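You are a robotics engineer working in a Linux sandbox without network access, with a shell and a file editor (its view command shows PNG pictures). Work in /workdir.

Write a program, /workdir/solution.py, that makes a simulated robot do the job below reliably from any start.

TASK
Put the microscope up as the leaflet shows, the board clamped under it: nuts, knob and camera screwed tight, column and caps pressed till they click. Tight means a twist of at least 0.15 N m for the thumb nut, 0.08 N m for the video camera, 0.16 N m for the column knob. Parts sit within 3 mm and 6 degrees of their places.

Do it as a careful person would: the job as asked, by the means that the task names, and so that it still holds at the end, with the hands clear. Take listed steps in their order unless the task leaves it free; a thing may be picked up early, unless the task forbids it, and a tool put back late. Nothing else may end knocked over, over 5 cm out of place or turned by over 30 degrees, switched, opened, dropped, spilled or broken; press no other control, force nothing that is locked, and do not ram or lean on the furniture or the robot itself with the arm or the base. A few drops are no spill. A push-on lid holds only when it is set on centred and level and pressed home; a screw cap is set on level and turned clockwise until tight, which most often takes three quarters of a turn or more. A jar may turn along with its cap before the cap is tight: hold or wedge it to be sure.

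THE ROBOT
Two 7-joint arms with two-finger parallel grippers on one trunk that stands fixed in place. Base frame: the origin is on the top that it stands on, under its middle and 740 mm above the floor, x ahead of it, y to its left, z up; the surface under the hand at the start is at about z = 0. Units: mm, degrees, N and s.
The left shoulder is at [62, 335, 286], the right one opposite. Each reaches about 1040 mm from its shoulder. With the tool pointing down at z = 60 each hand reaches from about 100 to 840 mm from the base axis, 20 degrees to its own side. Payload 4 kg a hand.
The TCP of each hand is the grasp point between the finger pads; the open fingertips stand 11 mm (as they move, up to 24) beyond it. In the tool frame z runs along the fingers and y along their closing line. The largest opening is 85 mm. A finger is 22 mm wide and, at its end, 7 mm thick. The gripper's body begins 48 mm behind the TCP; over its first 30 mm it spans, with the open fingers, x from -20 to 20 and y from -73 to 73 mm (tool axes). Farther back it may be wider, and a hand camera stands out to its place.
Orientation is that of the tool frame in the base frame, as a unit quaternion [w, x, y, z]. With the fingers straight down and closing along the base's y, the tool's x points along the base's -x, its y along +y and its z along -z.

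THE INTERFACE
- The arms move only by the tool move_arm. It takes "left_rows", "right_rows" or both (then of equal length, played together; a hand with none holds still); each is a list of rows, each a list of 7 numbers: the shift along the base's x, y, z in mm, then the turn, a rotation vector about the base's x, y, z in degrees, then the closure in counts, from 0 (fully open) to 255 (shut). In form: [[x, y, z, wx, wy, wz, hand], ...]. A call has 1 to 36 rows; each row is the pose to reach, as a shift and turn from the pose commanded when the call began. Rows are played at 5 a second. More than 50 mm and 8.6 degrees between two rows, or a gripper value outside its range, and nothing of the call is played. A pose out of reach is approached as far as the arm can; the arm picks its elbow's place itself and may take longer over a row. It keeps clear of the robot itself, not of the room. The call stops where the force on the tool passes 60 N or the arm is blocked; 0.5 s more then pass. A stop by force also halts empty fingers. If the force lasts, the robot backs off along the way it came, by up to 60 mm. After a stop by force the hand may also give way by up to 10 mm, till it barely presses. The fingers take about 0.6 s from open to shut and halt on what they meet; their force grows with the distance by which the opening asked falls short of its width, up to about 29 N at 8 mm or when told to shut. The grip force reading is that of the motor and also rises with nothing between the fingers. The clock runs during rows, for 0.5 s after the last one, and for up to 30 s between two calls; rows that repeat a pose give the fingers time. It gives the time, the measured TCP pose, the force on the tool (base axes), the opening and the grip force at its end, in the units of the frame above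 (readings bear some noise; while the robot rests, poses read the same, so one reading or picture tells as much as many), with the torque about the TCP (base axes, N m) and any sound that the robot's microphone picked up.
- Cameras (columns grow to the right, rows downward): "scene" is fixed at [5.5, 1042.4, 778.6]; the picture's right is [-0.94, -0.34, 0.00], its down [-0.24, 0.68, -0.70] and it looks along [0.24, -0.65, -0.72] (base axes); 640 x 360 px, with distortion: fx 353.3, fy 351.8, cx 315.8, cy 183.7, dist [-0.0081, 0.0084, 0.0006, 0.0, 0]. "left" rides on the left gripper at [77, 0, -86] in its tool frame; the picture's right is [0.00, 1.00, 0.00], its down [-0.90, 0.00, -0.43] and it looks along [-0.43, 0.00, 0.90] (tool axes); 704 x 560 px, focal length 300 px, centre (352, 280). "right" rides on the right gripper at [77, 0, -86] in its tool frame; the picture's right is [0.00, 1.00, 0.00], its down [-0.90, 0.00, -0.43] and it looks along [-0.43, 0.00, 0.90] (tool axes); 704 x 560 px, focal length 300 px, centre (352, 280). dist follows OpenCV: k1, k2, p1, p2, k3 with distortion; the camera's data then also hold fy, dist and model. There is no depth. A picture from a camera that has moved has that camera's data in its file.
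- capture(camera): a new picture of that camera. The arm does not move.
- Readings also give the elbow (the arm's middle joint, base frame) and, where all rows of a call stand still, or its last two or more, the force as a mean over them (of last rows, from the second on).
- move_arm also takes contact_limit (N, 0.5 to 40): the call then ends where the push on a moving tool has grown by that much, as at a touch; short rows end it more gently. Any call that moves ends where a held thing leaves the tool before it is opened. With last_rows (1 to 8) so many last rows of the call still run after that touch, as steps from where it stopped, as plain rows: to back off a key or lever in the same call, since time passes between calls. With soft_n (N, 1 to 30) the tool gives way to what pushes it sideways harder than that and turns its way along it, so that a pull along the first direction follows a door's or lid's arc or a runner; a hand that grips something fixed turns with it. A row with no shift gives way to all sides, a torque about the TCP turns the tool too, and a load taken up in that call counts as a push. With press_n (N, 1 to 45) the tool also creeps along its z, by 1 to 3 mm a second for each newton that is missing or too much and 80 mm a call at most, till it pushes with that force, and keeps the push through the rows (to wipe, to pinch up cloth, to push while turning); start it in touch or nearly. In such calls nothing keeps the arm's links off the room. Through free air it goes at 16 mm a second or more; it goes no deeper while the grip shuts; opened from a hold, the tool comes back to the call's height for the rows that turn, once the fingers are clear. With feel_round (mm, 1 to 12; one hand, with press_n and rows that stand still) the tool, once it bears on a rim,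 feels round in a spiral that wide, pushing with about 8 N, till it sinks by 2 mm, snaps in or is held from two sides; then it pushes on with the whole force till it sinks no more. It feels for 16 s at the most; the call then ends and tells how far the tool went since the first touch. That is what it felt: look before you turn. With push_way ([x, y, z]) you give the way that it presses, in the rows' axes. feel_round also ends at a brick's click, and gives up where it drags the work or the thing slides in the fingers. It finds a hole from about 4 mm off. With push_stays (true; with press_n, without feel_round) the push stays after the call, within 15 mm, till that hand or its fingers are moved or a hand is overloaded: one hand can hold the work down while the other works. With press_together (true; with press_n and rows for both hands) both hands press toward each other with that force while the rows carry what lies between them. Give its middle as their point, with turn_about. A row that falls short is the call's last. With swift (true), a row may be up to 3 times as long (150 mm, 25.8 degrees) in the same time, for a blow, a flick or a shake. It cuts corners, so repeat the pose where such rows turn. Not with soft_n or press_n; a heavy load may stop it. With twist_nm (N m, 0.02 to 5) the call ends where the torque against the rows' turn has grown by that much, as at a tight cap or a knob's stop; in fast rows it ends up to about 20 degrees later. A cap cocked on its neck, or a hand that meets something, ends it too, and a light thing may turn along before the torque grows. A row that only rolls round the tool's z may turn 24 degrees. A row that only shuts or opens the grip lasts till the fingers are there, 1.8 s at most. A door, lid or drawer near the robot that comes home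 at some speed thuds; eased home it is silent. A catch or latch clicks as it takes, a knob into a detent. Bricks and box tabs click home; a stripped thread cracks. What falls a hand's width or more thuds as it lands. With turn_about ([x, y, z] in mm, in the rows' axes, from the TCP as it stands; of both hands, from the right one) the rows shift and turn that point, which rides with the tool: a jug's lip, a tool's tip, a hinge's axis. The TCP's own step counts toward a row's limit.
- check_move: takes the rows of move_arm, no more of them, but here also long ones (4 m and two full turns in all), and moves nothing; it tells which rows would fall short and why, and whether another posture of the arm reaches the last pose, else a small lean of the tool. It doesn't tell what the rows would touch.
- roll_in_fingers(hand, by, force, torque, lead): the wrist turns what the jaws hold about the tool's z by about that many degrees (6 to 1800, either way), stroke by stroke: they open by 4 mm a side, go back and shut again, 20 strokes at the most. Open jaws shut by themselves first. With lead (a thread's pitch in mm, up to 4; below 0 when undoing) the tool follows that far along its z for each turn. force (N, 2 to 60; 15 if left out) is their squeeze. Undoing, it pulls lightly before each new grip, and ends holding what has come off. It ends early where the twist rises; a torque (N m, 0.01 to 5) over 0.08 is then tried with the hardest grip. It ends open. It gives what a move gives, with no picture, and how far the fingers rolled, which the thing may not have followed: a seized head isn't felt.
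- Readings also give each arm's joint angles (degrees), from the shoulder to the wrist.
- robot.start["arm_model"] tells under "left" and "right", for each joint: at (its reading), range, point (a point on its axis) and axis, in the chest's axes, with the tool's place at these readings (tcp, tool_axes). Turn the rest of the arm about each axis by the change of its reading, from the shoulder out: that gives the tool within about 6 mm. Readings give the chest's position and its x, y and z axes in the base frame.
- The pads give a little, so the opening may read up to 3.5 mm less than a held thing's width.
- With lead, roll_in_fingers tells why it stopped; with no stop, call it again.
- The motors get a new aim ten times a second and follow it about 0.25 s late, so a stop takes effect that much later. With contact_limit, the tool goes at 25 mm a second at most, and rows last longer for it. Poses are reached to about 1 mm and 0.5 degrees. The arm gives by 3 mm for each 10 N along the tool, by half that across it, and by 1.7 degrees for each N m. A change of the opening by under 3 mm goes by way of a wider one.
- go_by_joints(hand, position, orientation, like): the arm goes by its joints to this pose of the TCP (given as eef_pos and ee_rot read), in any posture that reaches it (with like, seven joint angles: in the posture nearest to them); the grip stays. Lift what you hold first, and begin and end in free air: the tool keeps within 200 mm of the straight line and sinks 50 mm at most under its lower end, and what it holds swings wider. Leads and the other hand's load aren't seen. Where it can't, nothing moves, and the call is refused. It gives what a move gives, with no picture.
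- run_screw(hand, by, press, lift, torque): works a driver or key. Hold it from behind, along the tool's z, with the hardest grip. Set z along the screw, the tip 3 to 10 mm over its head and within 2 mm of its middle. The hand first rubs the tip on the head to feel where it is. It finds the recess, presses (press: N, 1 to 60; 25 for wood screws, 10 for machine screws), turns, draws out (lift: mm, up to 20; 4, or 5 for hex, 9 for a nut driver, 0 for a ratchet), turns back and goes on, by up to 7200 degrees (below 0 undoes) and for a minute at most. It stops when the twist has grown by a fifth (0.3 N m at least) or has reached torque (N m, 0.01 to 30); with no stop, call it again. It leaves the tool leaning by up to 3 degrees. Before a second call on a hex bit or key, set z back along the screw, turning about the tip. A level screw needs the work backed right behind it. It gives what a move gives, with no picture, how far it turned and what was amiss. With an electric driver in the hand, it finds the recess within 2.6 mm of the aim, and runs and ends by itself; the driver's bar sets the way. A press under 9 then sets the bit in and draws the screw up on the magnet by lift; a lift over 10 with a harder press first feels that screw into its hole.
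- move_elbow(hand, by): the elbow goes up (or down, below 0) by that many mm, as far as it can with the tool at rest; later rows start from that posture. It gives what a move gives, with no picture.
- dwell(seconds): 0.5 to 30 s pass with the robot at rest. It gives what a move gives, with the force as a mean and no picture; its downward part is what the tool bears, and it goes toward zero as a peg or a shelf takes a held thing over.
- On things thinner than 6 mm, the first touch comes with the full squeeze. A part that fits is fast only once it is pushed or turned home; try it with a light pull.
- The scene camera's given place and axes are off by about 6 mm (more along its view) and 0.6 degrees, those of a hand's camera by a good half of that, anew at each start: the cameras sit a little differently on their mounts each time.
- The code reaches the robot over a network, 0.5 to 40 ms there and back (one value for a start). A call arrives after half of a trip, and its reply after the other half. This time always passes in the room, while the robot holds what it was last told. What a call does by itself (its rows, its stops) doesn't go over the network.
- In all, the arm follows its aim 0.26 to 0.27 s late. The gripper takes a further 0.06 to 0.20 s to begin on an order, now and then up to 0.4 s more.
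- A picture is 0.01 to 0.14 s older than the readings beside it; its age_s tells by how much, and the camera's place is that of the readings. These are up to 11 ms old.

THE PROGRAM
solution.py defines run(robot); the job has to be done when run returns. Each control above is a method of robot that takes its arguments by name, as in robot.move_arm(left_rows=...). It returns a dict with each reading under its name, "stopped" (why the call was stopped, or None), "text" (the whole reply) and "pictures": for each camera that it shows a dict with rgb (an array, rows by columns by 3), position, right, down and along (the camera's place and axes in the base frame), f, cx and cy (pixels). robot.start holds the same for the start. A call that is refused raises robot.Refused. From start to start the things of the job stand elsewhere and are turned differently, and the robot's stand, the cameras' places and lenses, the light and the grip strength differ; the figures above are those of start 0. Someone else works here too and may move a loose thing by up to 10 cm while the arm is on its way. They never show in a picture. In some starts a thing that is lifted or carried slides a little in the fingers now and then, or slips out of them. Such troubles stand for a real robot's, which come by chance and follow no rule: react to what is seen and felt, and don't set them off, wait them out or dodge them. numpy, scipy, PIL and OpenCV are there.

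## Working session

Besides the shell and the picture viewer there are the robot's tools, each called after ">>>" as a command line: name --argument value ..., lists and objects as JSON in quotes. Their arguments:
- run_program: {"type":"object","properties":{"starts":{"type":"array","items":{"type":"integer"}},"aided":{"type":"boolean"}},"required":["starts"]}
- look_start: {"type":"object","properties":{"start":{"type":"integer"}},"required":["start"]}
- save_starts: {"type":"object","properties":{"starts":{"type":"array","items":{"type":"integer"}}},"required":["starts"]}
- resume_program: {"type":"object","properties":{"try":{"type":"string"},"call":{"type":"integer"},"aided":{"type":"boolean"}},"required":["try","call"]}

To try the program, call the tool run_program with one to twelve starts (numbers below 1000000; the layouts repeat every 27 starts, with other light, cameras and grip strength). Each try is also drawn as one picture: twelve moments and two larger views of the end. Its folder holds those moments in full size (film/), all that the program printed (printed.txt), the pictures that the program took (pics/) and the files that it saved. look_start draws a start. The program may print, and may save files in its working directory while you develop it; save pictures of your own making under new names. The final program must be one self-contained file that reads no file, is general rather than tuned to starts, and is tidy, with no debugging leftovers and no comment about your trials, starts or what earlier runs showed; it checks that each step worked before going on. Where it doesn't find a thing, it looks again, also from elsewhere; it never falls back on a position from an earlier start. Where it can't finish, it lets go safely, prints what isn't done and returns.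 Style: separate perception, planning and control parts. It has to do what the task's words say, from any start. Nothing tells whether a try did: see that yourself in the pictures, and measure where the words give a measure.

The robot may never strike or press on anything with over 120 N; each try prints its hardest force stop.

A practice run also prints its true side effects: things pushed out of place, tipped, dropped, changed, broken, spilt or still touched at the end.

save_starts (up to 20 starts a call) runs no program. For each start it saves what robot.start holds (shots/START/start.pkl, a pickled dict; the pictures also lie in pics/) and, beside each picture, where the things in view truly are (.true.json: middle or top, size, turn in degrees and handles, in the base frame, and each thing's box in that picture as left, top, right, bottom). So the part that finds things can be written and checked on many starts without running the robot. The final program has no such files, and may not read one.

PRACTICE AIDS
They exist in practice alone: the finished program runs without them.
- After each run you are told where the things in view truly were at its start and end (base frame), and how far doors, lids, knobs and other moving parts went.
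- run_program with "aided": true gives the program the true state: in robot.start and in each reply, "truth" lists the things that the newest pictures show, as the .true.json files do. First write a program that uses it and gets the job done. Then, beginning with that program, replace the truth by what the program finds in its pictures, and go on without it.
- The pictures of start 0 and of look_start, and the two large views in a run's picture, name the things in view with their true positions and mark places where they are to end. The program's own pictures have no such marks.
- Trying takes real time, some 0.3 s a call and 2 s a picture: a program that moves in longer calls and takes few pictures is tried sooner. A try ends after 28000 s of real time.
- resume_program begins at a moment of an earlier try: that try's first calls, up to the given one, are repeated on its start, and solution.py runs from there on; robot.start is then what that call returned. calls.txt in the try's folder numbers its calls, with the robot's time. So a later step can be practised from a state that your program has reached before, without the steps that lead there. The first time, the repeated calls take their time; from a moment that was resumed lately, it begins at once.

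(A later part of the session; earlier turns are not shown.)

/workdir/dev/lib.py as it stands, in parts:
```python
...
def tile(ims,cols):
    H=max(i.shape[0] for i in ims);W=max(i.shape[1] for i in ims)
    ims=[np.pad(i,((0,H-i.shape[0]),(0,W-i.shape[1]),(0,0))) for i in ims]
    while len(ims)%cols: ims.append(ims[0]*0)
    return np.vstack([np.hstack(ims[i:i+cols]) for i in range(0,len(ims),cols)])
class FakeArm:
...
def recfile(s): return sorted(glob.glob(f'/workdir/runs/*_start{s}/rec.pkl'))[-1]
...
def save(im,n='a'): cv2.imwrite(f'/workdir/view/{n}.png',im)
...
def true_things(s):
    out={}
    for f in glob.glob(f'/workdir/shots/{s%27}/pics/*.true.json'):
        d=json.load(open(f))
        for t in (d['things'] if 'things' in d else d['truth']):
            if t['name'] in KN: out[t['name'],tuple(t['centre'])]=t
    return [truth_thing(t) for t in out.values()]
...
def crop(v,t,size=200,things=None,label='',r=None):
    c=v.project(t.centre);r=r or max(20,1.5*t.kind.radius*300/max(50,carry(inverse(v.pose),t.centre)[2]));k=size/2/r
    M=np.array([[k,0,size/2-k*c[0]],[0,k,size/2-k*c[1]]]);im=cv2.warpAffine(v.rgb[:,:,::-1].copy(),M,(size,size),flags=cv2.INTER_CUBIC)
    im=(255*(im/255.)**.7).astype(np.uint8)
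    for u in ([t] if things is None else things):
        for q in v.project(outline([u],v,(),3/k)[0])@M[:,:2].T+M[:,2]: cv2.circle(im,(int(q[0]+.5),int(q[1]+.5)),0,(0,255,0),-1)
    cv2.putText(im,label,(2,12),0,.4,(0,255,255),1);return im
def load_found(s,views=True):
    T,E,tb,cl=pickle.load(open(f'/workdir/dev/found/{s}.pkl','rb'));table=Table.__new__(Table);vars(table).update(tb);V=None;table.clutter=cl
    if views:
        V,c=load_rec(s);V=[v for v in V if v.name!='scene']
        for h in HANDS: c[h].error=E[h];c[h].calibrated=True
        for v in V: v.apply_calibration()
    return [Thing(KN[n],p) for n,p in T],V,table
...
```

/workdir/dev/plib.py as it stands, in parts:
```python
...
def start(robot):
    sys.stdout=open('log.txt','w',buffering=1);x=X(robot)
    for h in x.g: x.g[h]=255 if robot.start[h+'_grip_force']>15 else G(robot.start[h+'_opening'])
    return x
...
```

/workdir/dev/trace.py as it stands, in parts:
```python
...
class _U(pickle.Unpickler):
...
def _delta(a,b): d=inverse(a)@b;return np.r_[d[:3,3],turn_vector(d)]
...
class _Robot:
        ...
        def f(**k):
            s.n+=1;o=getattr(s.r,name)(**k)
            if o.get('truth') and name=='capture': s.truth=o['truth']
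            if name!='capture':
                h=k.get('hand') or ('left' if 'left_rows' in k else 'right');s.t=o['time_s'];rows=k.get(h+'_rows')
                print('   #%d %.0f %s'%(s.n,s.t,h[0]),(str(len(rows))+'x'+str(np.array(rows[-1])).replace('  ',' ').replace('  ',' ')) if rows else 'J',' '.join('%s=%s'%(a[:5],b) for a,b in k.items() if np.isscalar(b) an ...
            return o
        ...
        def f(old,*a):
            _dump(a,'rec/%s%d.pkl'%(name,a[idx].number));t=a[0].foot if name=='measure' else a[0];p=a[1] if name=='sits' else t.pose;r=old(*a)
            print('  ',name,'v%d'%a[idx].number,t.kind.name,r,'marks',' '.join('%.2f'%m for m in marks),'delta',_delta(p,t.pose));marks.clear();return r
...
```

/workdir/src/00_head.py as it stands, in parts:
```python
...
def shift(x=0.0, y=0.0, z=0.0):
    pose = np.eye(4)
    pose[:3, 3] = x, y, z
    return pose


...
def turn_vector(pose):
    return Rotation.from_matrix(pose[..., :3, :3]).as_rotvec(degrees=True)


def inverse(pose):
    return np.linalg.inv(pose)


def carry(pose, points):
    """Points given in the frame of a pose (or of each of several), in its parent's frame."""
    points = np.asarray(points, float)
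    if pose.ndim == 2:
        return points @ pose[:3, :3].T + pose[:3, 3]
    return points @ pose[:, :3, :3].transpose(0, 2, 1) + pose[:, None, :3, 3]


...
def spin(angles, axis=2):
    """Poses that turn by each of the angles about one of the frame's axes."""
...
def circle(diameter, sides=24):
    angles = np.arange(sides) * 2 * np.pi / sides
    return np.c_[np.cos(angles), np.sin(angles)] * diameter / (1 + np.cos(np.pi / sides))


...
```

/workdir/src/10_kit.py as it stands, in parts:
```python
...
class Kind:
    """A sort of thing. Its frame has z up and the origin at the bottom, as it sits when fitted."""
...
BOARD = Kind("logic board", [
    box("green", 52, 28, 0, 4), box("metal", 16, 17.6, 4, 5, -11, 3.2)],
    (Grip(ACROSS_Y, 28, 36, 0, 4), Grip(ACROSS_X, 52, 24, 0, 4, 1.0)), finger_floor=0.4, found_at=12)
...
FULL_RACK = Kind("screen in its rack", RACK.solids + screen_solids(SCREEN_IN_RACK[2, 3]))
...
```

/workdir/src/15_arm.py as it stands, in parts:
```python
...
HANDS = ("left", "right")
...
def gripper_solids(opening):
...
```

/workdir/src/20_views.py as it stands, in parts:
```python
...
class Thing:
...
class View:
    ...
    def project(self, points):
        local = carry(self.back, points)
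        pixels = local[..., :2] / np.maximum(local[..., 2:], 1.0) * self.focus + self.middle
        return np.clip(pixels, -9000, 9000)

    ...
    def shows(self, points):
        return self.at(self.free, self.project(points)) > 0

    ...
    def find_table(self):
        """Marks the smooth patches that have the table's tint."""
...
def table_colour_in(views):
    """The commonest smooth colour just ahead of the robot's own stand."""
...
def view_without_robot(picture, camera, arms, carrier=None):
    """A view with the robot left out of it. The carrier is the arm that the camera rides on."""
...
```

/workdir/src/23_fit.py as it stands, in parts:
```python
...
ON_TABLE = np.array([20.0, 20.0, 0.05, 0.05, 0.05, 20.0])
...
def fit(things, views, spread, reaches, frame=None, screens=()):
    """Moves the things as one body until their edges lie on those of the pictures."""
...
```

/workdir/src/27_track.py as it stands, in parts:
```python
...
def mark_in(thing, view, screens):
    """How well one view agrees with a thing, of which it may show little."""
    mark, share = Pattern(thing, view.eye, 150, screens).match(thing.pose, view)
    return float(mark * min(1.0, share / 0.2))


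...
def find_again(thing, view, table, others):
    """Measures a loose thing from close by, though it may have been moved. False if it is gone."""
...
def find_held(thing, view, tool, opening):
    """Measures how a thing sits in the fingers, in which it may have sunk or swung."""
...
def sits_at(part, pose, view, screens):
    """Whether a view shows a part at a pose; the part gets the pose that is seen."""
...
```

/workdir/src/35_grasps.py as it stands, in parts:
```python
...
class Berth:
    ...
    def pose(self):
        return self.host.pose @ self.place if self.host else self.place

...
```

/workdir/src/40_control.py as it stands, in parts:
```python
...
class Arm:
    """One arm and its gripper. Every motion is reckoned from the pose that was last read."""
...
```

```bash
cd /workdir; sed -n '/^== stage/,$p' runs/018_start7/log.txt | head -90 | cut -c1-200; grep -v '^   #' runs/018_start7/log.txt | tail -42
```

```text
== stage plate call 90 t 138 cpu 42
  PLAN stage plate  right cost 2.4 w 54 z [   0.    0. -100.] tip [4.  0.  1.2] from [220.4 303.9   4. ] 1s
   #91 171 l J  -> [466.1  70.  376.3] F [1.  0.8 0. ] Tz 0.00 op 85.5 q3 -1  
   #92 173 l J  -> [472.6 439.9 404.8] F [0.2 0.  0.6] Tz 0.01 op 85.5 q3 1  
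   #93 176 l J  -> [231.  656.3 429.6] F [-0.2  0.1 -0.8] Tz 0.03 op 85.5 q3 6  
   #94 179 l J  -> [-44.9 621.  451.5] F [0.5 0.4 1.1] Tz -0.01 op 85.5 q3 24  
   #95 180 r 1x[ 0. 0. 0. 0. -0. -0. 0.]  -> [ -44.7 -621.4  451.8] F [-0.1  0.1  0.4] Tz 0.01 op 85.2 q3 21  
   #96 183 r J  -> [ 258.4 -698.2  401.3] F [-0.3 -0.5  0.3] Tz 0.00 op 85.2 q3 16  
   #97 186 r J  -> [ 559.3 -465.2  321.4] F [0.4 0.8 0.2] Tz 0.01 op 85.2 q3 10  
   #98 188 r J  -> [572.8 -24.9 214.7] F [-0.4  0.   0.2] Tz -0.05 op 85.2 q3 5  
   #99 191 r J  -> [214.9 303.5  91.2] F [-0.7 -0.3 -0.2] Tz -0.01 op 85.2 q3 -0  
   again v31 stage plate True marks 0.84 0.84 delta [ 0.9 -0.2 -0.  -0.  -0.  -0.1]
   #101 192 r 1x[ 0. 0. 0. 0. -0. 0. 45.]  -> [215.1 303.3  91. ] F [ 0.3 -0.1  0.1] Tz 0.02 op 70.3 q3 -0  
   #102 193 r 1x[ 2.3 -0.2 -7.8 -0.1 0.2 -0.2 45. ]  -> [217.4 301.5  84.2] F [ 0.7 -0.2  0.3] Tz -0.01 op 70.3 q3 -1  
   #103 197 r 15x[ 0. 1.6 -59. 0.3 -0.4 0.2 45. ] conta=3.5 -> [217.1 303.1  23.7] F [-0.4 -0.3  0. ] Tz 0.05 op 69.9 q3 -0  
   #104 197 r 1x[ 0.3 -0. 1.5 -0. 0.2 -0.3 45. ]  -> [217.6 304.3  26.9] F [ 0.6 -0.2 -0.4] Tz -0.04 op 70.5 q3 -0  
   #105 198 r 1x[-0.2 -1.2 -1.7 -0.1 0.2 0.2 45. ]  -> [217.6 302.5  24.5] F [ 0.4 -0.7 -0.8] Tz -0.04 op 70.1 q3 -0  
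   #106 199 r 1x[-0.2 0.6 0.7 -0.2 -0.4 0.2 45. ]  -> [217.6 303.4  25. ] F [-0.3 -1.5  0.8] Tz 0.00 op 70.1 q3 -0  
   #107 200 r 4x[-0.2 -0.3 -3.8 0.3 0. -0.3 45. ] conta=3.5 -> [217.1 303.2  21. ] F [ 0.  -0.1 -0.2] Tz -0.02 op 70.1 q3 -0  
   #108 202 r 1x[ 0. 0. 0. 0. -0. -0. 255.]  -> [217.1 303.3  21.4] F [0.1 0.1 1.2] Tz 0.05 op 54.0 q3 -0  
   #109 205 r 12x[ 0. 0. 45. 0. -0. -0. 255.] conta=9.0 -> [217.3 303.7  66.8] F [ 0.3  0.3 -0.8] Tz -0.01 op 54.0 q3 -0  
   #110 210 r J  -> [230.5  91.3 103.2] F [-0.1  0.2 -0.5] Tz 0.01 op 54.0 q3 0  
   held v32 stage plate True marks 0.80 0.80 0.80 0.80 delta [ 0.2 -0.  -0.9 -0.2  0.6 -0. ]
   measure v32 foot True marks 0.68 0.17 delta [-0.1  0.2 -0.   0.   0.  -0.1]
   #112 212 r 2x[ 1.3 -0.4 -21.2 0.9 0.2 -0.1 255. ]  -> [231.8  92.2  82.1] F [-0.5  0.1 -0.4] Tz -0.04 op 54.0 q3 -0  
   #113 214 r 4x[ -0. -1.3 -15.1 -0.4 -0. -0.1 255. ] conta=3.5 -> [232.7  90.7  66.5] F [ 0.3  0.  -0.9] Tz 0.01 op 54.0 q3 -0  
   #114 215 r 1x[ -0.9 0.2 0.5 0.2 -0.1 0.4 255. ]  -> [231.5  91.   66.7] F [-0.7 -0.6 -1.3] Tz 0.01 op 54.0 q3 -0  
   #115 215 r 1x[ 0.3 -0.1 0.3 0.2 -0.1 -0.1 255. ]  -> [231.4  90.9  67.6] F [-0.3  0.9 -0.7] Tz 0.01 op 54.0 q3 -0  
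   #116 216 r 1x[ 0.4 -0. -0.6 -0.3 0.1 -0.1 255. ]  -> [231.8  90.9  66.7] F [-0.2 -0.1  0. ] Tz 0.00 op 54.0 q3 -0  
   #117 217 r 1x[ -0. -0. 0.3 0.2 -0.1 -0.1 255. ]  -> [231.7  90.9  67.2] F [ 0.2  0.2 -0.6] Tz 0.02 op 54.0 q3 -0  
   #118 219 r 10x[ 0. 0. -11.2 0. 0. 0. 255. ] conta=3.5 -> [231.9  91.3  56.5] F [ 0.4 -0.1 -0.7] Tz -0.01 op 54.0 q3 -0  
   #119 221 r 4x[ 0. 0. -14.5 0. 0. 0. 255. ] conta=3.5 -> [231.9  91.3  40.6] F [-0.7  0.3 -1.8] Tz 0.03 op 54.0 q3 -0  
   #120 223 r 9x[ 0. 0. -10.6 0. -0. -0. 255. ] conta=3.5 -> [232.   91.   35.5] F [0.3 0.2 0.4] Tz -0.01 op 54.0 q3 -0 l changed by as much as was asked; the commanded pose now lies on the row's line
   lowered stage plate to -0.5 side [0.2 0.1]
   #121 225 r 6x[ 0. 0. 0. -0. 0. 0. 255.] press=1.0 -> [231.9  90.9  35.9] F [-0.1 -0.3  0.2] Tz 0.04 op 54.0 q3 -0  
   #122 226 r 1x[ 0. 0. 0. 0. -0. 0. 45.]  -> [231.9  90.9  35.8] F [-0.5 -0.7 -0.6] Tz -0.02 op 70.1 q3 -0  
   #123 228 r 9x[-0.1 -0.7 70. 0. -0. 0. 45. ]  -> [230.7  90.1 105.4] F [-0.9 -0.6  0.3] Tz 0.00 op 70.1 q3 -1  
   measure v33 foot True marks 0.67 delta [ 0.1 -0.1 -0.   0.   0.   0.1]
   sits v33 stage plate True marks 0.77 0.77 delta [ 0.7 -0.  -0.5 -0.5  0.3 -0. ]
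stage plate: done
== logic board call 124 t 228 cpu 44
  PLAN logic board  right cost 6.2 w 28 z [-26.   0. -97.] tip [-6.6  0.   3.2] from [264.7 415.6  14.1] 1s
   #125 231 l J  -> [-44.6 621.3 451.4] F [ 0.   0.  -0.1] Tz 0.00 op 85.5 q3 24  
   #126 232 r 1x[0. 0. 0. 0. 0. 0. 0.]  -> [230.8  90.1 105. ] F [-0.8 -0.7 -0.1] Tz 0.04 op 85.3 q3 -1  
   #127 236 r J  -> [272.2 400.4 105.5] F [ 0.2  0.4 -0.6] Tz -0.02 op 85.3 q3 -1  
   again v34 logic board True marks 0.75 0.36 0.75 delta [ 0.7 -0.2 -0.   0.   0.   0.5]
   #129 238 r 1x[ 0. 0. 0. 0. 0. 0. 123.]  -> [272.3 400.4 105.7] F [-1.1  0.1  0.4] Tz -0.01 op 44.1 q3 -1  
   #130 238 r 1x[ 0.6 0.4 -7.6 0.1 0.1 0.5 123. ]  -> [272.4 401.5  98.2] F [ 0.6  0.3 -0.7] Tz 0.00 op 44.1 q3 -1  
   #131 242 r 15x[ -7.1 12.3 -56.1 -0.1 0.1 -0. 123. ] conta=3.5 -> [266.6 413.7  41.6] F [-0.1  0.3  0.8] Tz 0.00 op 44.1 q3 -1  
   #132 243 r 1x[ -1.3 0.1 0.5 0.2 0.1 -0.1 123. ]  -> [265.4 413.1  43. ] F [-0.1  0.1  0.4] Tz 0.00 op 44.1 q3 -2  
   #133 243 r 1x[ -0.1 0.7 -0.9 -0.1 -0.4 -0.1 123. ]  -> [265.2 414.1  42.5] F [-0.1  0.   0.3] Tz 0.03 op 44.1 q3 -2  
   #134 244 r 1x[ 0.1 -0.3 -0.4 -0.1 0.1 -0. 123. ]  -> [264.8 412.8  41.5] F [-0.1  0.1  0. ] Tz 0.01 op 44.1 q3 -2  
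   #135 245 r 1x[ 0.5 1. 0.6 0.1 -0. -0.1 123. ]  -> [265.1 414.2  42.5] F [-0.2 -0.2  0.4] Tz 0.00 op 44.1 q3 -1  
   #136 246 r 1x[ 0.2 -0.4 -0.4 -0.1 0. 0.5 123. ]  -> [265.3 414.3  42.5] F [-0.3  1.3  0. ] Tz 0.01 op 44.1 q3 -2  
   #137 247 r 4x[ -0.5 0.4 -4.3 -0.1 0.1 -0. 123. ] conta=3.5 -> [264.6 415.   37.3] F [ 0.1 -0.1  0.2] Tz 0.00 op 44.1 q3 -2  
   #138 249 r 1x[ 0. 0. 0. 0. 0. -0. 255.]  -> [264.6 415.3  38. ] F [-1.4  0.   0.1] Tz 0.00 op 28.1 q3 -2  
   #139 252 r 12x[ 0. 0. 45. 0. 0. -0. 255.] conta=9.0 -> [264.8 414.4  82.3] F [0.7 0.7 0.3] Tz 0.02 op 28.1 q3 -2  
   #140 253 r J  -> [260.1 403.7 130.1] F [-0.4  0.3  0.8] Tz 0.00 op 28.1 q3 -2  
   #141 265 r J  -> [229.4  96.  130.5] F [ 0.4 -0.2 -0.3] Tz -0.03 op 28.1 q3 1  
   #142 266 r J  -> [231.   95.7  94.4] F [-0.5  0.4 -1.2] Tz 0.00 op 28.1 q3 1  
   held v35 logic board True marks 0.41 0.39 0.39 0.35 delta [-0.3 -0.1  5.9  0.   3.9 -0.3]
   measure v35 foot True marks 0.68 delta [-0.4 -0.4 -0.   0.  -0.   0.1]
   #144 267 r J  -> [231.   94.5  88.4] F [-0.3  0.3 -1. ] Tz 0.02 op 28.1 q3 1  
   held v36 logic board True marks 0.46 0.46 0.47 0.53 delta [-0.1  0.   0.9  0.1  2.9 -0.2]
   measure v36 foot True marks 0.70 delta [ 0.  -0.5 -0.   0.  -0.  -0.1]
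   exact stage plate [-0.1  0.  -0.  -0.  -0.  -0. ]
   #146 268 r 2x[ 1.7 -2. -23.1 3.1 0. 0. 255. ]  -> [232.6  91.1  65.6] F [-0.5 -0.6 -0.1] Tz 0.01 op 28.1 q3 0  
   #147 270 r 4x[ 0.1 1.4 -15.3 -0.1 -0.2 0.1 255. ] conta=3.5 -> [232.2  93.6  50.7] F [ 0.3 -0.3  2.3] Tz 0.00 op 28.1 q3 0  
   #148 271 r 1x[ 0.5 -1.1 -0.4 -0.1 -0.1 0.1 255. ]  -> [232.6  93.2  50.5] F [-0.4  0.4  3. ] Tz -0.04 op 28.1 q3 1  
   #149 271 r 1x[ 0.1 -0.7 -0.2 0. 0.5 -0. 255. ]  -> [232.6  93.   50.6] F [-1.3  0.5  2.9] Tz -0.01 op 28.1 q3 1  
   #150 272 r 1x[ 0.1 -0.5 -0.3 -0.2 0.1 -0.1 255. ]  -> [233.2  92.2  50.7] F [-0.5  1.3  3.2] Tz 0.03 op 28.1 q3 0  
   #151 273 r 1x[ -0.5 0.3 -0.4 0.1 -0.4 -0.1 255. ]  -> [232.9  92.   50.5] F [0.1 0.7 4. ] Tz 0.03 op 28.1 q3 1  
   #152 274 r 1x[ -0.2 0.5 -0.2 0.2 0.1 -0.1 255. ]  -> [232.9  92.1  50.4] F [-0.3 -1.3  5.2] Tz -0.03 op 28.1 q3 1  
   #153 275 r 10x[ 0. 0. -11.1 -0. -0. 0. 255. ] conta=3.5 -> [232.6  92.2  48.7] F [-1.5 -0.5  1.2] Tz -0.02 op 28.1 q3 1 l changed by as much as was asked; the commanded pose now lies on the row's l
   lowered logic board to 7.4 side [-0.1 -0.3]
   #154 277 r 6x[ 0. 0. 0. 0. 0. -0. 255.] press=1.0 -> [232.7  92.3  48.6] F [-0.7 -0.5  3. ] Tz -0.04 op 28.1 q3 1  
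   #155 278 r 1x[ 0. 0. 0. -0. -0. 0. 123.]  -> [232.7  92.4  47.6] F [-0.7  0.6  0.4] Tz 0.01 op 44.1 q3 0  
   #156 280 r 9x[ 0.2 10.1 69.3 0. 0. -0. 123. ]  -> [232.7 101.9 117.7] F [ 0.1 -0.1 -0.3] Tz -0.01 op 44.1 q3 1  
   measure v37 foot True marks 0.64 delta [-1.  -0.6 -0.  -0.  -0.   0.1]
   exact stage plate [-0.1 -0.1 -0.  -0.   0.1 -0. ]
   sits v37 logic board False marks 0.38 0.70 delta [ 1.5  0.3  7.4 -0.3  1.1 -0.9]
logic board: the part doesn't sit in its place
== logic board call 157 t 280 cpu 47
  PLAN logic board  right cost 2.9 w 28 z [   0.    0. -100.] tip [-0.2  0.   0.4] from [233.   94.9  31.4] 1s
   #158 283 l J  -> [-44.6 621.3 451.4] F [ 0.9 -0.7  0.7] Tz 0.02 op 85.5 q3 24  
   #159 284 r 1x[ 0. 0. 0. 0. 0. -0. 0.]  -> [232.6 102.  117.4] F [-0.2 -1.2  0.4] Tz 0.00 op 85.2 q3 1  
   #160 294 r J  -> [231.6  97.9 123.9] F [ 0.1 -0.9  0.7] Tz -0.01 op 85.2 q3 0  
   again v38 logic board True marks 0.55 0.18 delta [ 3.7 -0.4  0.1  0.2  0.3  1.6]
   #162 296 r 1x[ 0. 0. 0. 0. -0. 0. 123.]  -> [231.6  97.9 123.9] F [0.6 0.  0.1] Tz 0.00 op 44.5 q3 0  
   #163 296 r 1x[ 1.8 3.3 -8.4 -0.2 0.2 1.8 123. ]  -> [233.6 101.  114.8] F [ 0.4 -0.5 -0.4] Tz 0.01 op 44.5 q3 -1  
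   again v34 logic board True marks 0.75 0.36 0.75 delta [ 0.7 -0.2 -0.   0.   0.   0.5]
   held v35 logic board True marks 0.41 0.39 0.39 0.35 delta [-0.3 -0.1  5.9  0.   3.9 -0.3]
   measure v35 foot True marks 0.68 delta [-0.4 -0.4 -0.   0.  -0.   0.1]
   held v36 logic board True marks 0.46 0.46 0.47 0.53 delta [-0.1  0.   0.9  0.1  2.9 -0.2]
   measure v36 foot True marks 0.70 delta [ 0.  -0.5 -0.   0.  -0.  -0.1]
   exact stage plate [-0.1  0.  -0.  -0.  -0.  -0. ]
   lowered logic board to 7.4 side [-0.1 -0.3]
   measure v37 foot True marks 0.64 delta [-1.  -0.6 -0.  -0.  -0.   0.1]
   exact stage plate [-0.1 -0.1 -0.  -0.   0.1 -0. ]
   sits v37 logic board False marks 0.38 0.70 delta [ 1.5  0.3  7.4 -0.3  1.1 -0.9]
logic board: the part doesn't sit in its place
== logic board call 157 t 280 cpu 47
  PLAN logic board  right cost 2.9 w 28 z [   0.    0. -100.] tip [-0.2  0.   0.4] from [233.   94.9  31.4] 1s
   again v38 logic board True marks 0.55 0.18 delta [ 3.7 -0.4  0.1  0.2  0.3  1.6]
logic board: the fingers didn't get hold of the part
== logic board call 173 t 310 cpu 48
  PLAN logic board  right cost 2.9 w 28 z [   0.    0. -100.] tip [-0.2  0.   0.4] from [233.5  98.5  31.5] 1s
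   again v39 logic board True marks 0.52 0.28 delta [-0.1  0.1  0.  -0.1  0.  -0.1]
logic board: the fingers didn't get hold of the part
== logic board call 185 t 327 cpu 50
  PLAN logic board  right cost 2.9 w 28 z [   0.    0. -100.] tip [-0.2  0.   0.4] from [233.4  98.5  31.5] 1s
   again v40 logic board True marks 0.56 0.28 delta [ 0.7  0.  -0.  -0.4 -2.5 -0.3]
logic board: the fingers didn't get hold of the part
== logic board call 201 t 347 cpu 51
  PLAN logic board  right cost 2.9 w 28 z [   0.    0. -100.] tip [0.1 0.  0.4] from [233.3  99.1  31.4] 1s
   again v41 logic board True marks 0.55 0.28 delta [-0.5 -0.   0.1  0.2  1.6  0.6]
logic board: the fingers didn't get hold of the part
== logic board call 217 t 368 cpu 52
  PLAN logic board  right cost 2.8 w 28 z [   0.    0. -100.] tip [-0.1  0.   0.4] from [233.3  98.6  31.6] 1s
   again v42 logic board True marks 0.56 0.31 delta [ 0.   0.  -0.   0.   0.  -0.2]
logic board: the fingers didn't get hold of the part
== logic board call 231 t 386 cpu 53
  PLAN logic board  right cost 2.8 w 28 z [   0.    0. -100.] tip [-0.1  0.   0.4] from [233.3  98.6  31.6] 1s
   again v43 logic board True marks 0.56 0.29 delta [ 0.1  0.4  0.   0.   0.  -2.3]
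logic board: the fingers didn't get hold of the part
== logic board call 247 t 407 cpu 55
  PLAN logic board  right cost 2.8 w 28 z [   0.    0. -100.] tip [-0.1  0.   0.4] from [232.8  98.7  31.6] 1s
   again v44 logic board True marks 0.57 0.30 delta [ 0.2 -0.3 -0.  -0.  -0.   1. ]
logic board: the fingers didn't get hold of the part
Giving up: the logic board couldn't be fitted.
Not done: logic board, right board clamp, left board clamp, right thumb nut, left thumb nut, right dimmer cap, left dimmer cap, column, lower spacer, ring light, lens arm, upper spacer, screen bracket, column knob, zoom lens, video camera, right side lamp, left side lamp, screen.
END t 440 cpu 56
```

```bash
cd /workdir && cat >> dev/lib.py <<'E'
exec(open('/workdir/dev/trace.py').read().split('def _wrap')[0]);np.set_printoptions(precision=2)
class Run:
    def __init__(s,name): s.d=glob.glob(f'/workdir/runs/{name}')[0]+'/rec/';s.cache={}
    def load(s,f):
        u=_U(open(s.d+f+'.pkl','rb'));u.view=s.view;return u.load()
    def view(s,n,cam=None):
        name,p,st,c,truth=s.load(f'v{n}');arms={h:FakeArm(h,t) for h,t in st.items()}
        v=view_without_robot(dict(p,rgb=cv2.imdecode(p['rgb'],1)),cam[name] if cam else c,arms.values(),arms.get(name))
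        if v.camera.table_colour is None: v.camera.table_colour=table_colour_in([v])
        v.find_table();v.truth=truth;v.name=name;v.number=n;v.arm=arms.get(name);return v
    def states(s): return sorted(int(f.split('state')[-1][:-4]) for f in glob.glob(s.d+'state*'))
    def state(s,k): return s.load('state%d'%s.states()[k])
E
cat > /tmp/l.py <<'E'
exec(open('/workdir/dev/lib.py').read())
R=Run('018_start7');ims=[]
a=R.load('again34');find_again(*a);ims+=[crop(a[1],a[0],400,[]),crop(a[1],a[0],400)]
a=R.load('held35');ims+=[crop(a[1],a[0],400)];find_held(*a);ims+=[crop(a[1],a[0],400)]
a=R.load('sits37');ims+=[crop(a[2],Thing(BOARD,a[1]),400,[]),crop(a[2],Thing(BOARD,a[1]),400)];sits_at(*a);ims+=[crop(a[2],a[0],400)]
a=R.load('again44');ims+=[crop(a[1],a[0],400,[])]
save(tile(ims,4))
E
python /tmp/l.py
```

```text
(no output)
```

View /workdir/view/a.png

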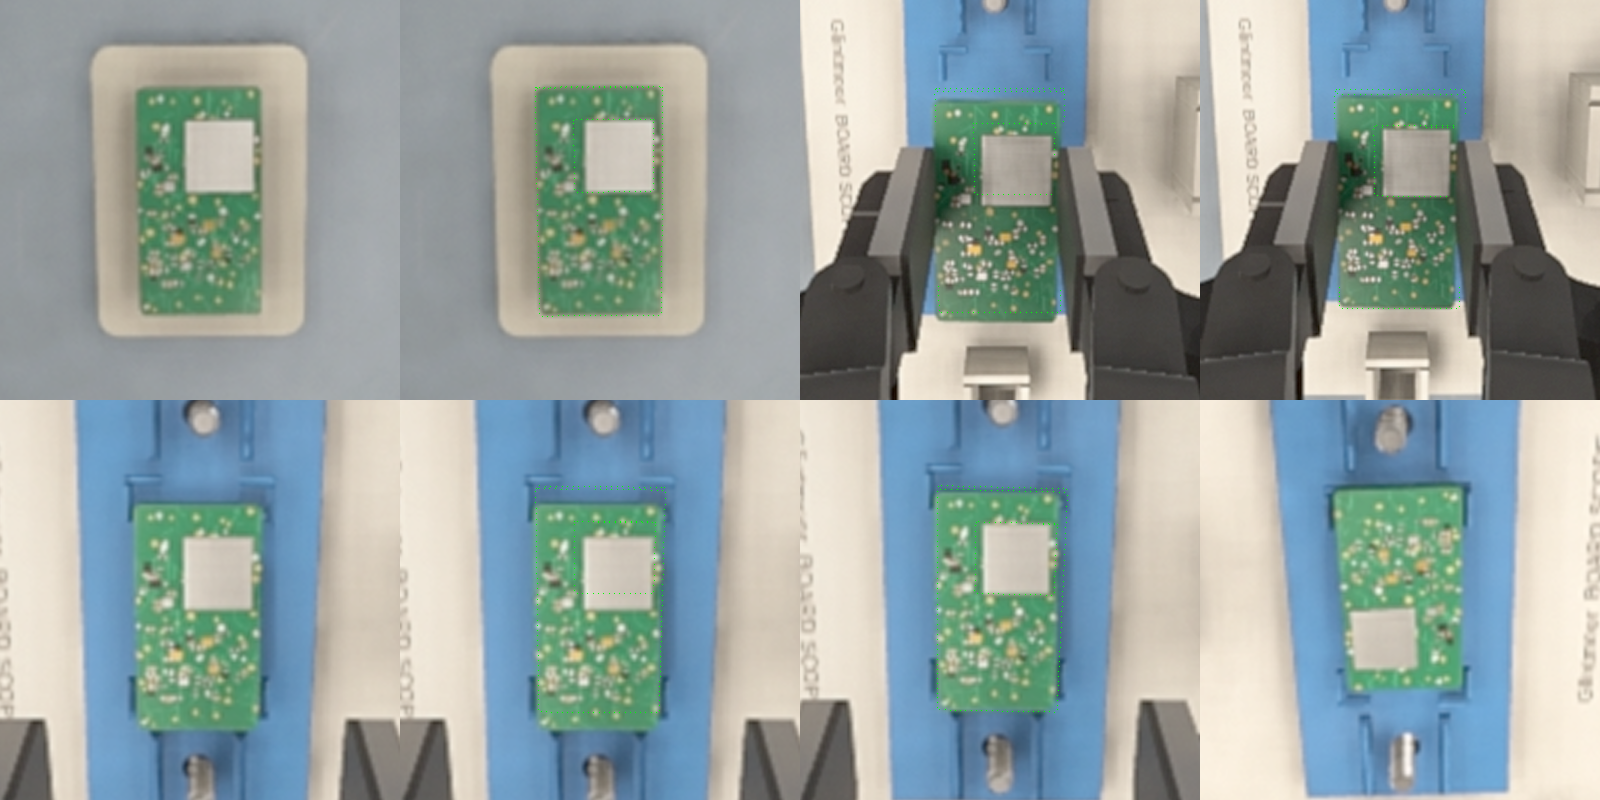

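```bash
cd /workdir && sed -i 's/0,(0,255,0),-1)$/0,(255,0,255),-1)/' dev/lib.py && cat > /tmp/l.py <<'E'
exec(open('/workdir/dev/lib.py').read())
R=Run('018_start7');ims=[]
print([t for f in glob.glob('/workdir/shots/7/pics/*scene.true.json') for t in json.load(open(f))['things'] if t['name'] in('logic board','stage plate')])
print({h:c.error for h,c in R.state(0)[4].items()})
for n in (35,36):
  a=R.load('held35');v=R.view(n);t=a[0];t.pose=v.arm.pose@inverse(a[2])@t.pose;p=t.pose;fit([t],[v],np.array([5,5,5,2,2,2.]),(10,6,3,2,2));print(_delta(p,t.pose),mark_in(t,v,()))
ims+=[crop(v,t,600)]
a=R.load('sits33');v=a[2];t=a[0];fit([t],[v],ON_TABLE,(3,2,2))
def rect(v,T,x0,x1,y0,y1,s,g=5):
    xs,ys=np.meshgrid(np.arange(x0,x1,1/s),np.arange(y1,y0,-1/s));u=v.project(carry(T,np.c_[xs.ravel(),ys.ravel(),0*xs.ravel()])).reshape(*xs.shape,2).astype(np.float32)
    im=cv2.remap(v.rgb[:,:,::-1].copy(),u,None,cv2.INTER_CUBIC)
    for a in range(-(-x0//g)*g,x1,g):
        for b in range(-(-y0//g)*g,y1,g): cv2.circle(im,(int((a-x0)*s),int((y1-b)*s)),1 if a and b else 2,(0,255,0),-1)
        if a%(2*g)==0: cv2.putText(im,str(a),(int((a-x0)*s)-8,10),0,.35,(0,0,255))
    return im
ims+=[rect(v,t.pose@shift(z=9.5),-60,60,-30,30,10)]
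save(np.hstack(ims))
E
python /tmp/l.py; sed -n '/^def rect/,/return im/p' /tmp/l.py >> dev/lib.py
```

```text
[{'name': 'stage plate', 'centre': [220.0, 302.0, 6.0], 'size': [116.0, 54.0, 12.0], 'yaw': 11.0, 'tilt': 0, 'foot_top_z': [0.0, 12.0], 'box': [242, 208, 282, 261]}, {'name': 'logic board', 'centre': [265.0, 413.0, 15.0], 'size': [52.0, 28.0, 5.0], 'yaw': -60.0, 'tilt': 0, 'foot_top_z': [12.0, 17.0], 'box': [199, 216, 223, 239]}]
{'scene': array([0., 0., 0., 0., 0., 0., 0.]), 'left': array([ 1.24, -0.41,  0.92, -0.06,  0.05,  0.24,  0.01]), 'right': array([ 1.47,  1.16, -7.61,  0.02,  0.56, -0.15, -0.13])}
[ 2.74  1.53 -0.46  0.27  0.37 -0.48] 0.47045826747028285
[ 2.39  1.01 -0.22  0.35  0.55 -0.42] 0.4847082907815151
```

View /workdir/view/a.png

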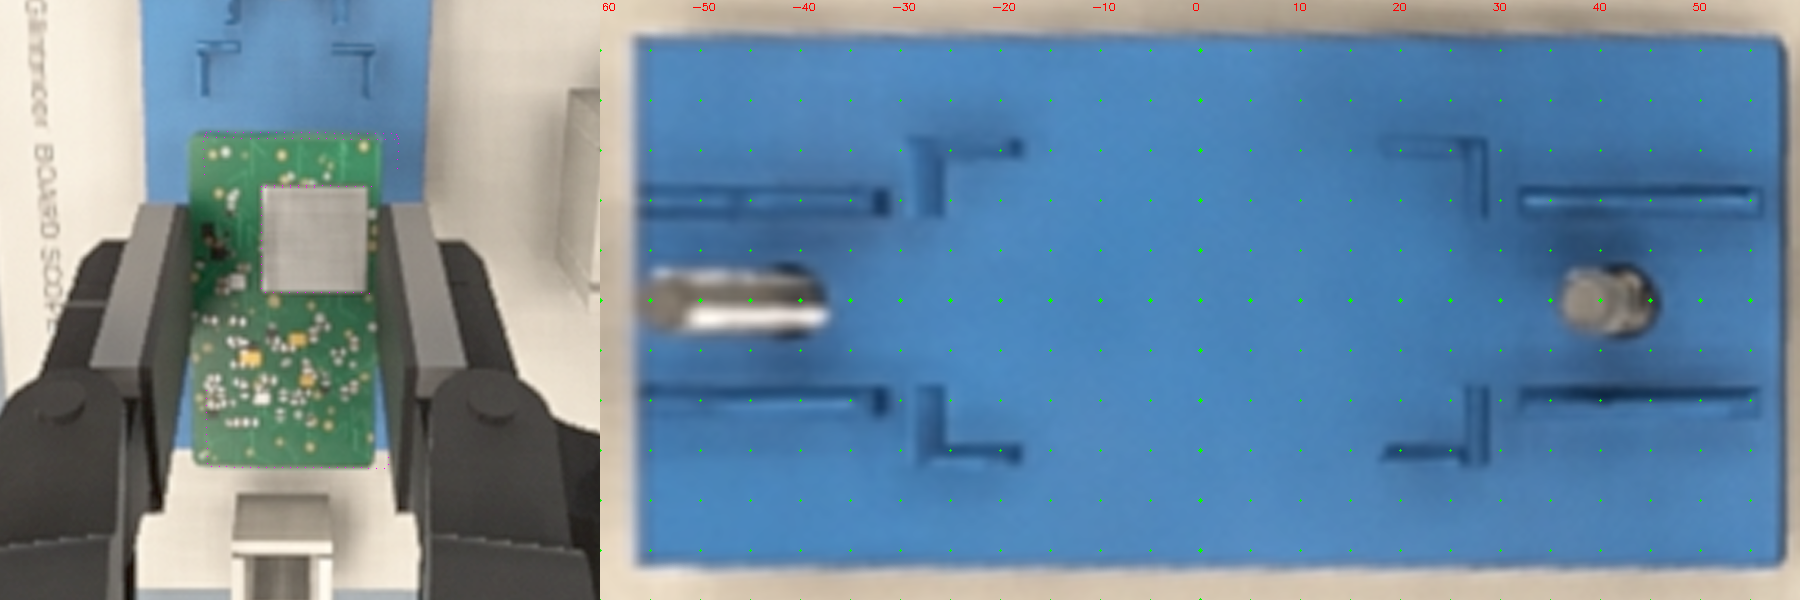

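```bash
cd /workdir && sed -i 's/0,(255,0,255),-1)$/int(size>=500),(255,0,255),-1)/; s/outline(\[u\],v,(),3\/k)/outline([u],v,(),(3+3*(size>=500))\/k)/' dev/lib.py && cat > /tmp/l.py <<'E'
exec(open('/workdir/dev/lib.py').read())
R=Run('018_start7');ims=[]
a=R.load('again34');find_again(*a);ims+=[crop(a[1],a[0],600)]
for n in (35,32):
  a=R.load(f'held{n}');v=a[1];v.free[3:-3,3:-3]=1;g=Thing(Kind('g',gripper_solids(round(a[3]))),a[2]);ims+=[crop(v,a[0],600,[a[0],g],r=110 if n==35 else 170)]
save(np.hstack(ims))
E
python /tmp/l.py
```

```text
(no output)
```

View /workdir/view/a.png

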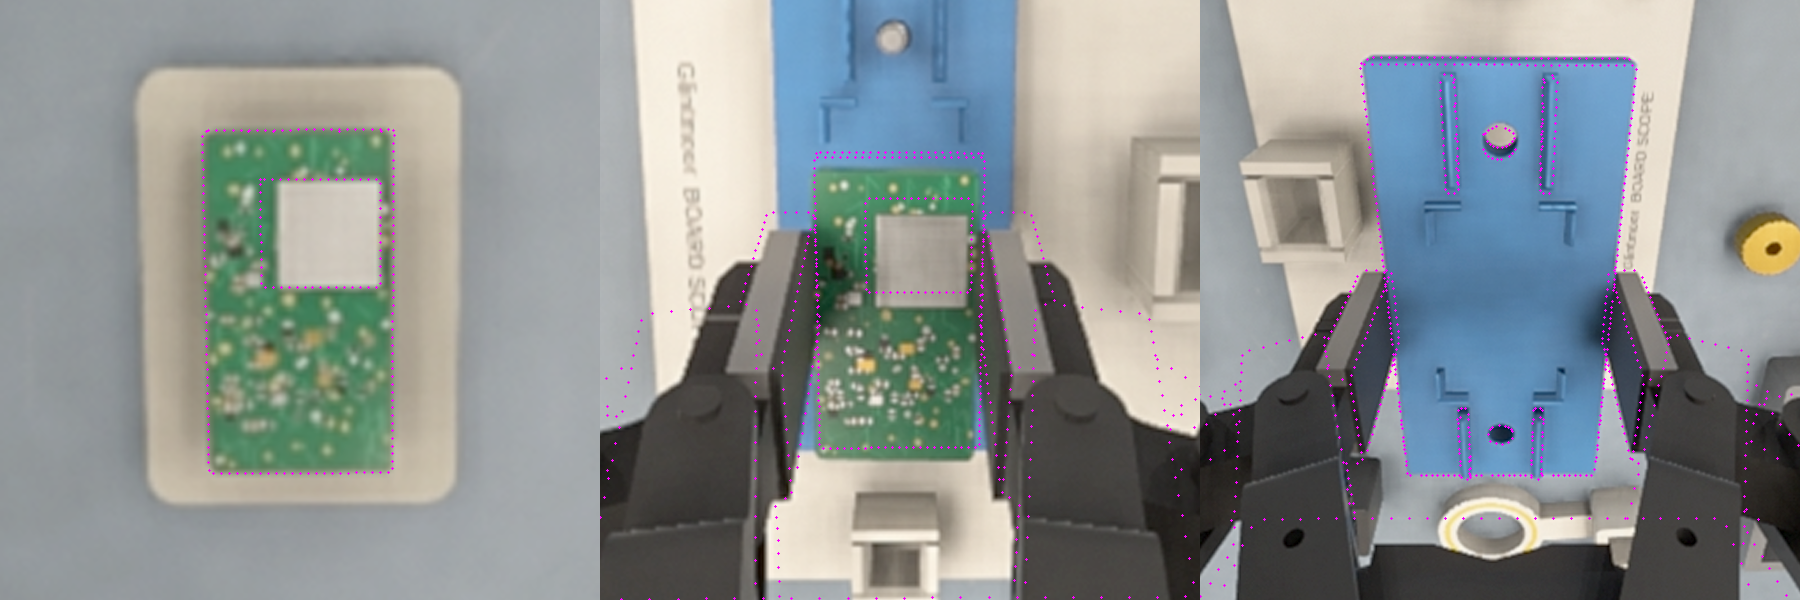

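```bash
cd /workdir && cat > /tmp/l.py <<'E'
exec(open('/workdir/dev/lib.py').read())
R=Run('018_start7');M=None
for n in list(range(4,12))+list(range(31,45)):
    v=R.view(n);m=inverse(v.arm.pose)@v.given;M=m if M is None else M;print(n,v.name,m[:3,3],_delta(M,m)[3:],R.load(f'v{n}')[1]['age_s'],v.given_focus)
ims=[]
for n in (35,36,32,33,37):
  v=R.view(n);v.free[3:-3,3:-3]=1;g=Thing(Kind('g',[s for s in gripper_solids(round(v.arm.opening)) if s.half.min()<4]),v.arm.pose);ims+=[crop(v,g,500,[g],r=130)]
save(tile(ims,3))
E
python /tmp/l.py
```

```text
4 right [ 77.92   0.86 -84.99] [-0. -0.  0.] 0.022 [300.2 300.2]
5 right [ 77.87   0.03 -85.06] [-0.03  0.03  0.01] 0.023 [300.2 300.2]
6 right [ 77.44  -1.07 -85.39] [-0.25  0.09  0.02] 0.044 [300.2 300.2]
7 right [ 76.9   -1.03 -84.77] [-0.23  0.15 -0.  ] 0.029 [300.2 300.2]
8 right [ 75.6   -1.04 -84.7 ] [-0.12  0.12  0.06] 0.038 [300.2 300.2]
9 right [ 75.67  -0.59 -85.33] [-0.1   0.24  0.04] 0.032 [300.2 300.2]
10 right [ 75.61  -0.78 -84.72] [-0.04  0.16 -0.01] 0.039 [300.2 300.2]
11 right [ 76.31  -0.9  -85.11] [-0.09  0.13  0.02] 0.039 [300.2 300.2]
31 right [ 77.76  -0.47 -85.09] [-0.12  0.02  0.01] 0.023 [300.2 300.2]
32 right [ 77.92   0.7  -85.14] [ 0.02  0.08 -0.05] 0.043 [300.2 300.2]
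33 right [ 78.38   0.82 -84.71] [-0.09  0.05  0.01] 0.028 [300.2 300.2]
34 right [ 77.07   1.06 -84.96] [ 0.03  0.11 -0.03] 0.042 [300.2 300.2]
35 right [ 75.42  -0.25 -85.3 ] [-0.06  0.14  0.07] 0.022 [300.2 300.2]
36 right [ 75.81  -0.88 -85.3 ] [-0.08  0.18  0.05] 0.036 [300.2 300.2]
37 right [ 75.76  -0.55 -85.19] [-0.12  0.19  0.07] 0.033 [300.2 300.2]
38 right [ 78.     0.79 -85.09] [-0.06  0.05 -0.05] 0.021 [300.2 300.2]
39 right [ 78.06   0.73 -85.01] [-0.08  0.09  0.07] 0.039 [300.2 300.2]
40 right [ 77.86   0.67 -85.11] [ 0.06 -0.04  0.03] 0.031 [300.2 300.2]
41 right [ 77.79   0.72 -84.91] [0.03 0.   0.06] 0.019 [300.2 300.2]
42 right [ 77.68   0.6  -85.06] [0.02 0.08 0.09] 0.037 [300.2 300.2]
43 right [ 77.69   0.88 -84.92] [-0.04  0.04  0.03] 0.026 [300.2 300.2]
44 right [ 78.15   0.65 -84.8 ] [-0.02  0.06 -0.05] 0.046 [300.2 300.2]
```

View /workdir/view/a.png

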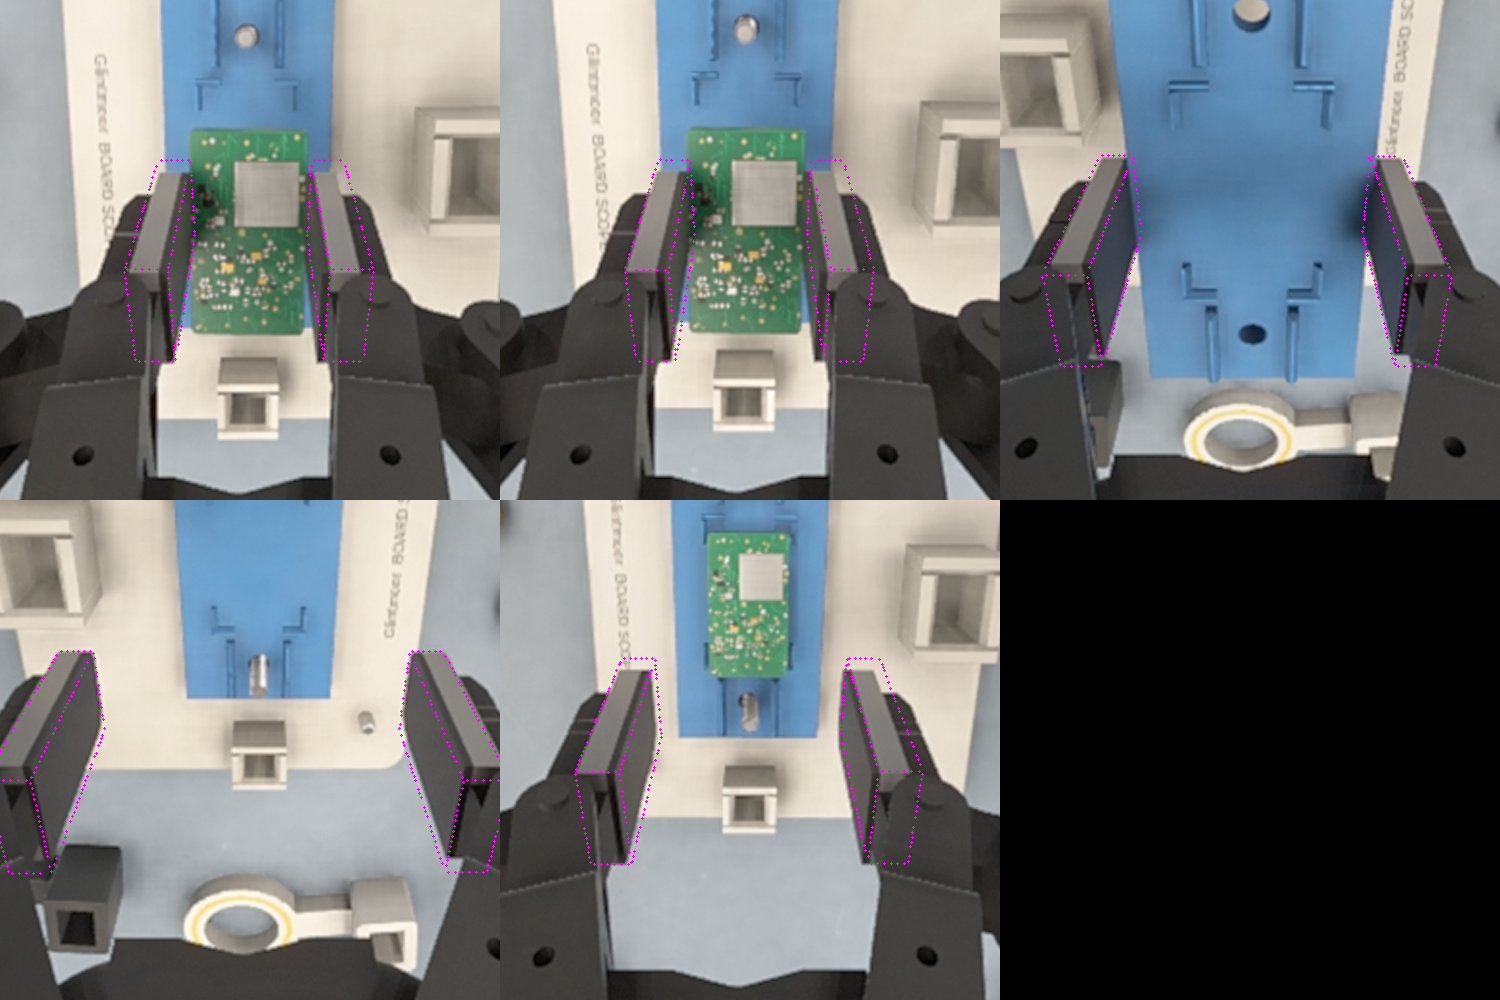

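```bash
cd /workdir && export OPENBLAS_NUM_THREADS=1 && cat > /tmp/l.py <<'E'
exec(open('/workdir/dev/lib.py').read())
M=[]
class Rb: pass
for s in range(27):
    r=Rb();r.start=pickle.load(open(f'shots/{s}/start.pkl','rb'))
    for h in HANDS:
        a=Arm(r,h);p=r.start['pictures'][h];g=shift(*p['position']);g[:3,:3]=np.array([p['right'],p['down'],p['along']]).T;m=inverse(a.pose)@g;M.append(np.r_[m[:3,3],turn_vector(m@spin(-90))])
M=np.array(M);print(M.mean(0),M.std(0));print(M[:8])
for s in (0,2,3,4,5,6,7,8,9):
    T,V,tb=load_found(s);G=[g for g in true_things(s) if not g.kind.found_lying and g.kind is not FULL_RACK];rec=[r for r in pickle.load(open(recfile(s),'rb')) if r[0]!='scene']
    for h in HANDS:
        A=[];B=[]
        for (n,p,tag,st),v in zip(rec,V):
            if n==h: P=st[h][1];A.append(np.c_[P[:3,:3],np.eye(3)]);B.append(v.given[:3,3]-P[:3,3])
        x=np.linalg.lstsq(np.vstack(A),np.concatenate(B),rcond=None);own=[v for v in V if v.name==h];D=[]
        for g in G:
            vs=[v for v in own if v.shows(g.centre)]
            if len(vs)>=3: t=Thing(g.kind,g.pose);fit([t],vs,ON_TABLE,(4,2,2));D.append(t.centre-g.centre)
        print(s,h,'mount',x[0][:3],'cam-read',x[0][3:],'res',np.sqrt(x[1]/len(B)/3),'seen-truth',np.median(D,0)[:2],len(D))
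E
python /tmp/l.py
```

```text
[ 76.86   0.24 -85.51  -0.   -25.48   0.03] [0.88 0.59 0.63 0.05 0.06 0.05]
[[ 77.4    0.   -86.2   -0.03 -25.52   0.05]
 [ 77.6    0.5  -85.1   -0.   -25.52   0.04]
 [ 76.4    0.5  -86.    -0.01 -25.41   0.09]
 [ 75.5    0.   -85.1   -0.06 -25.42   0.09]
 [ 76.1   -0.1  -86.4   -0.01 -25.49  -0.08]
 [ 75.2   -0.4  -84.6    0.01 -25.5   -0.05]
 [ 76.2    0.6  -85.9    0.03 -25.59   0.08]
 [ 75.6    0.4  -85.     0.01 -25.55   0.1 ]]
0 left mount [ 76.85  -0.07 -86.59] cam-read [-0.58 -0.1  -0.48] res [0.13] seen-truth [-0.37 -0.32] 11
0 right mount [ 76.31   0.24 -82.85] cam-read [-1.29  0.29  2.27] res [0.09] seen-truth [-0.97  0.31] 7
2 left mount [ 76.79  -0.18 -86.01] cam-read [0.78 0.2  0.12] res [0.17] seen-truth [0.66 0.22] 13
2 right mount [ 76.83   0.02 -86.78] cam-read [ 1.51 -0.23 -2.09] res [0.16] seen-truth [ 1.11 -0.05] 14
3 left mount [ 76.82  -0.02 -85.81] cam-read [0.62 0.47 0.34] res [0.16] seen-truth [1.03 0.26] 12
3 right mount [ 76.92  -0.01 -86.28] cam-read [ 1.16  0.27 -1.36] res [0.14] seen-truth [1.59 0.51] 13
4 left mount [ 76.74  -0.11 -85.45] cam-read [0.35 0.56 0.64] res [0.15] seen-truth [-0.1   1.09] 13
4 right mount [ 77.04  -0.05 -85.79] cam-read [ 0.86  0.57 -0.83] res [0.16] seen-truth [0.17 1.29] 8
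5 left mount [ 76.78  -0.06 -86.21] cam-read [ 0.65  0.56 -0.07] res [0.18] seen-truth [0.56 1.  ] 13
5 right mount [ 77.87   0.04 -85.63] cam-read [ 1.43  0.54 -1.45] res [0.17] seen-truth [1.08 0.93] 11
6 left mount [ 76.78  -0.02 -86.35] cam-read [-0.6  -0.61 -0.23] res [0.2] seen-truth [-0.48 -0.33] 12
6 right mount [ 76.87  -0.01 -86.19] cam-read [-1.4  -0.3  -1.34] res [0.16] seen-truth [-1.    0.03] 13
7 left mount [ 76.76  -0.03 -86.08] cam-read [0.2  0.73 0.02] res [0.16] seen-truth [-0.34  1.  ] 13
7 right mount [ 76.82   0.08 -86.33] cam-read [ 0.76  1.02 -1.36] res [0.19] seen-truth [0.32 1.29] 11
8 left mount [ 76.64   0.06 -85.7 ] cam-read [-0.52 -0.09  0.42] res [0.16] seen-truth [-0.22 -0.28] 13
8 right mount [ 76.78   0.03 -85.79] cam-read [-0.96  0.21 -0.68] res [0.19] seen-truth [-0.61  0.11] 13
9 left mount [ 76.87   0.04 -86.46] cam-read [ 0.52  0.81 -0.36] res [0.12] seen-truth [-0.03  1.32] 12
9 right mount [ 76.96  -0.07 -86.44] cam-read [ 1.29  0.85 -1.77] res [0.14] seen-truth [0.62 1.23] 13
```

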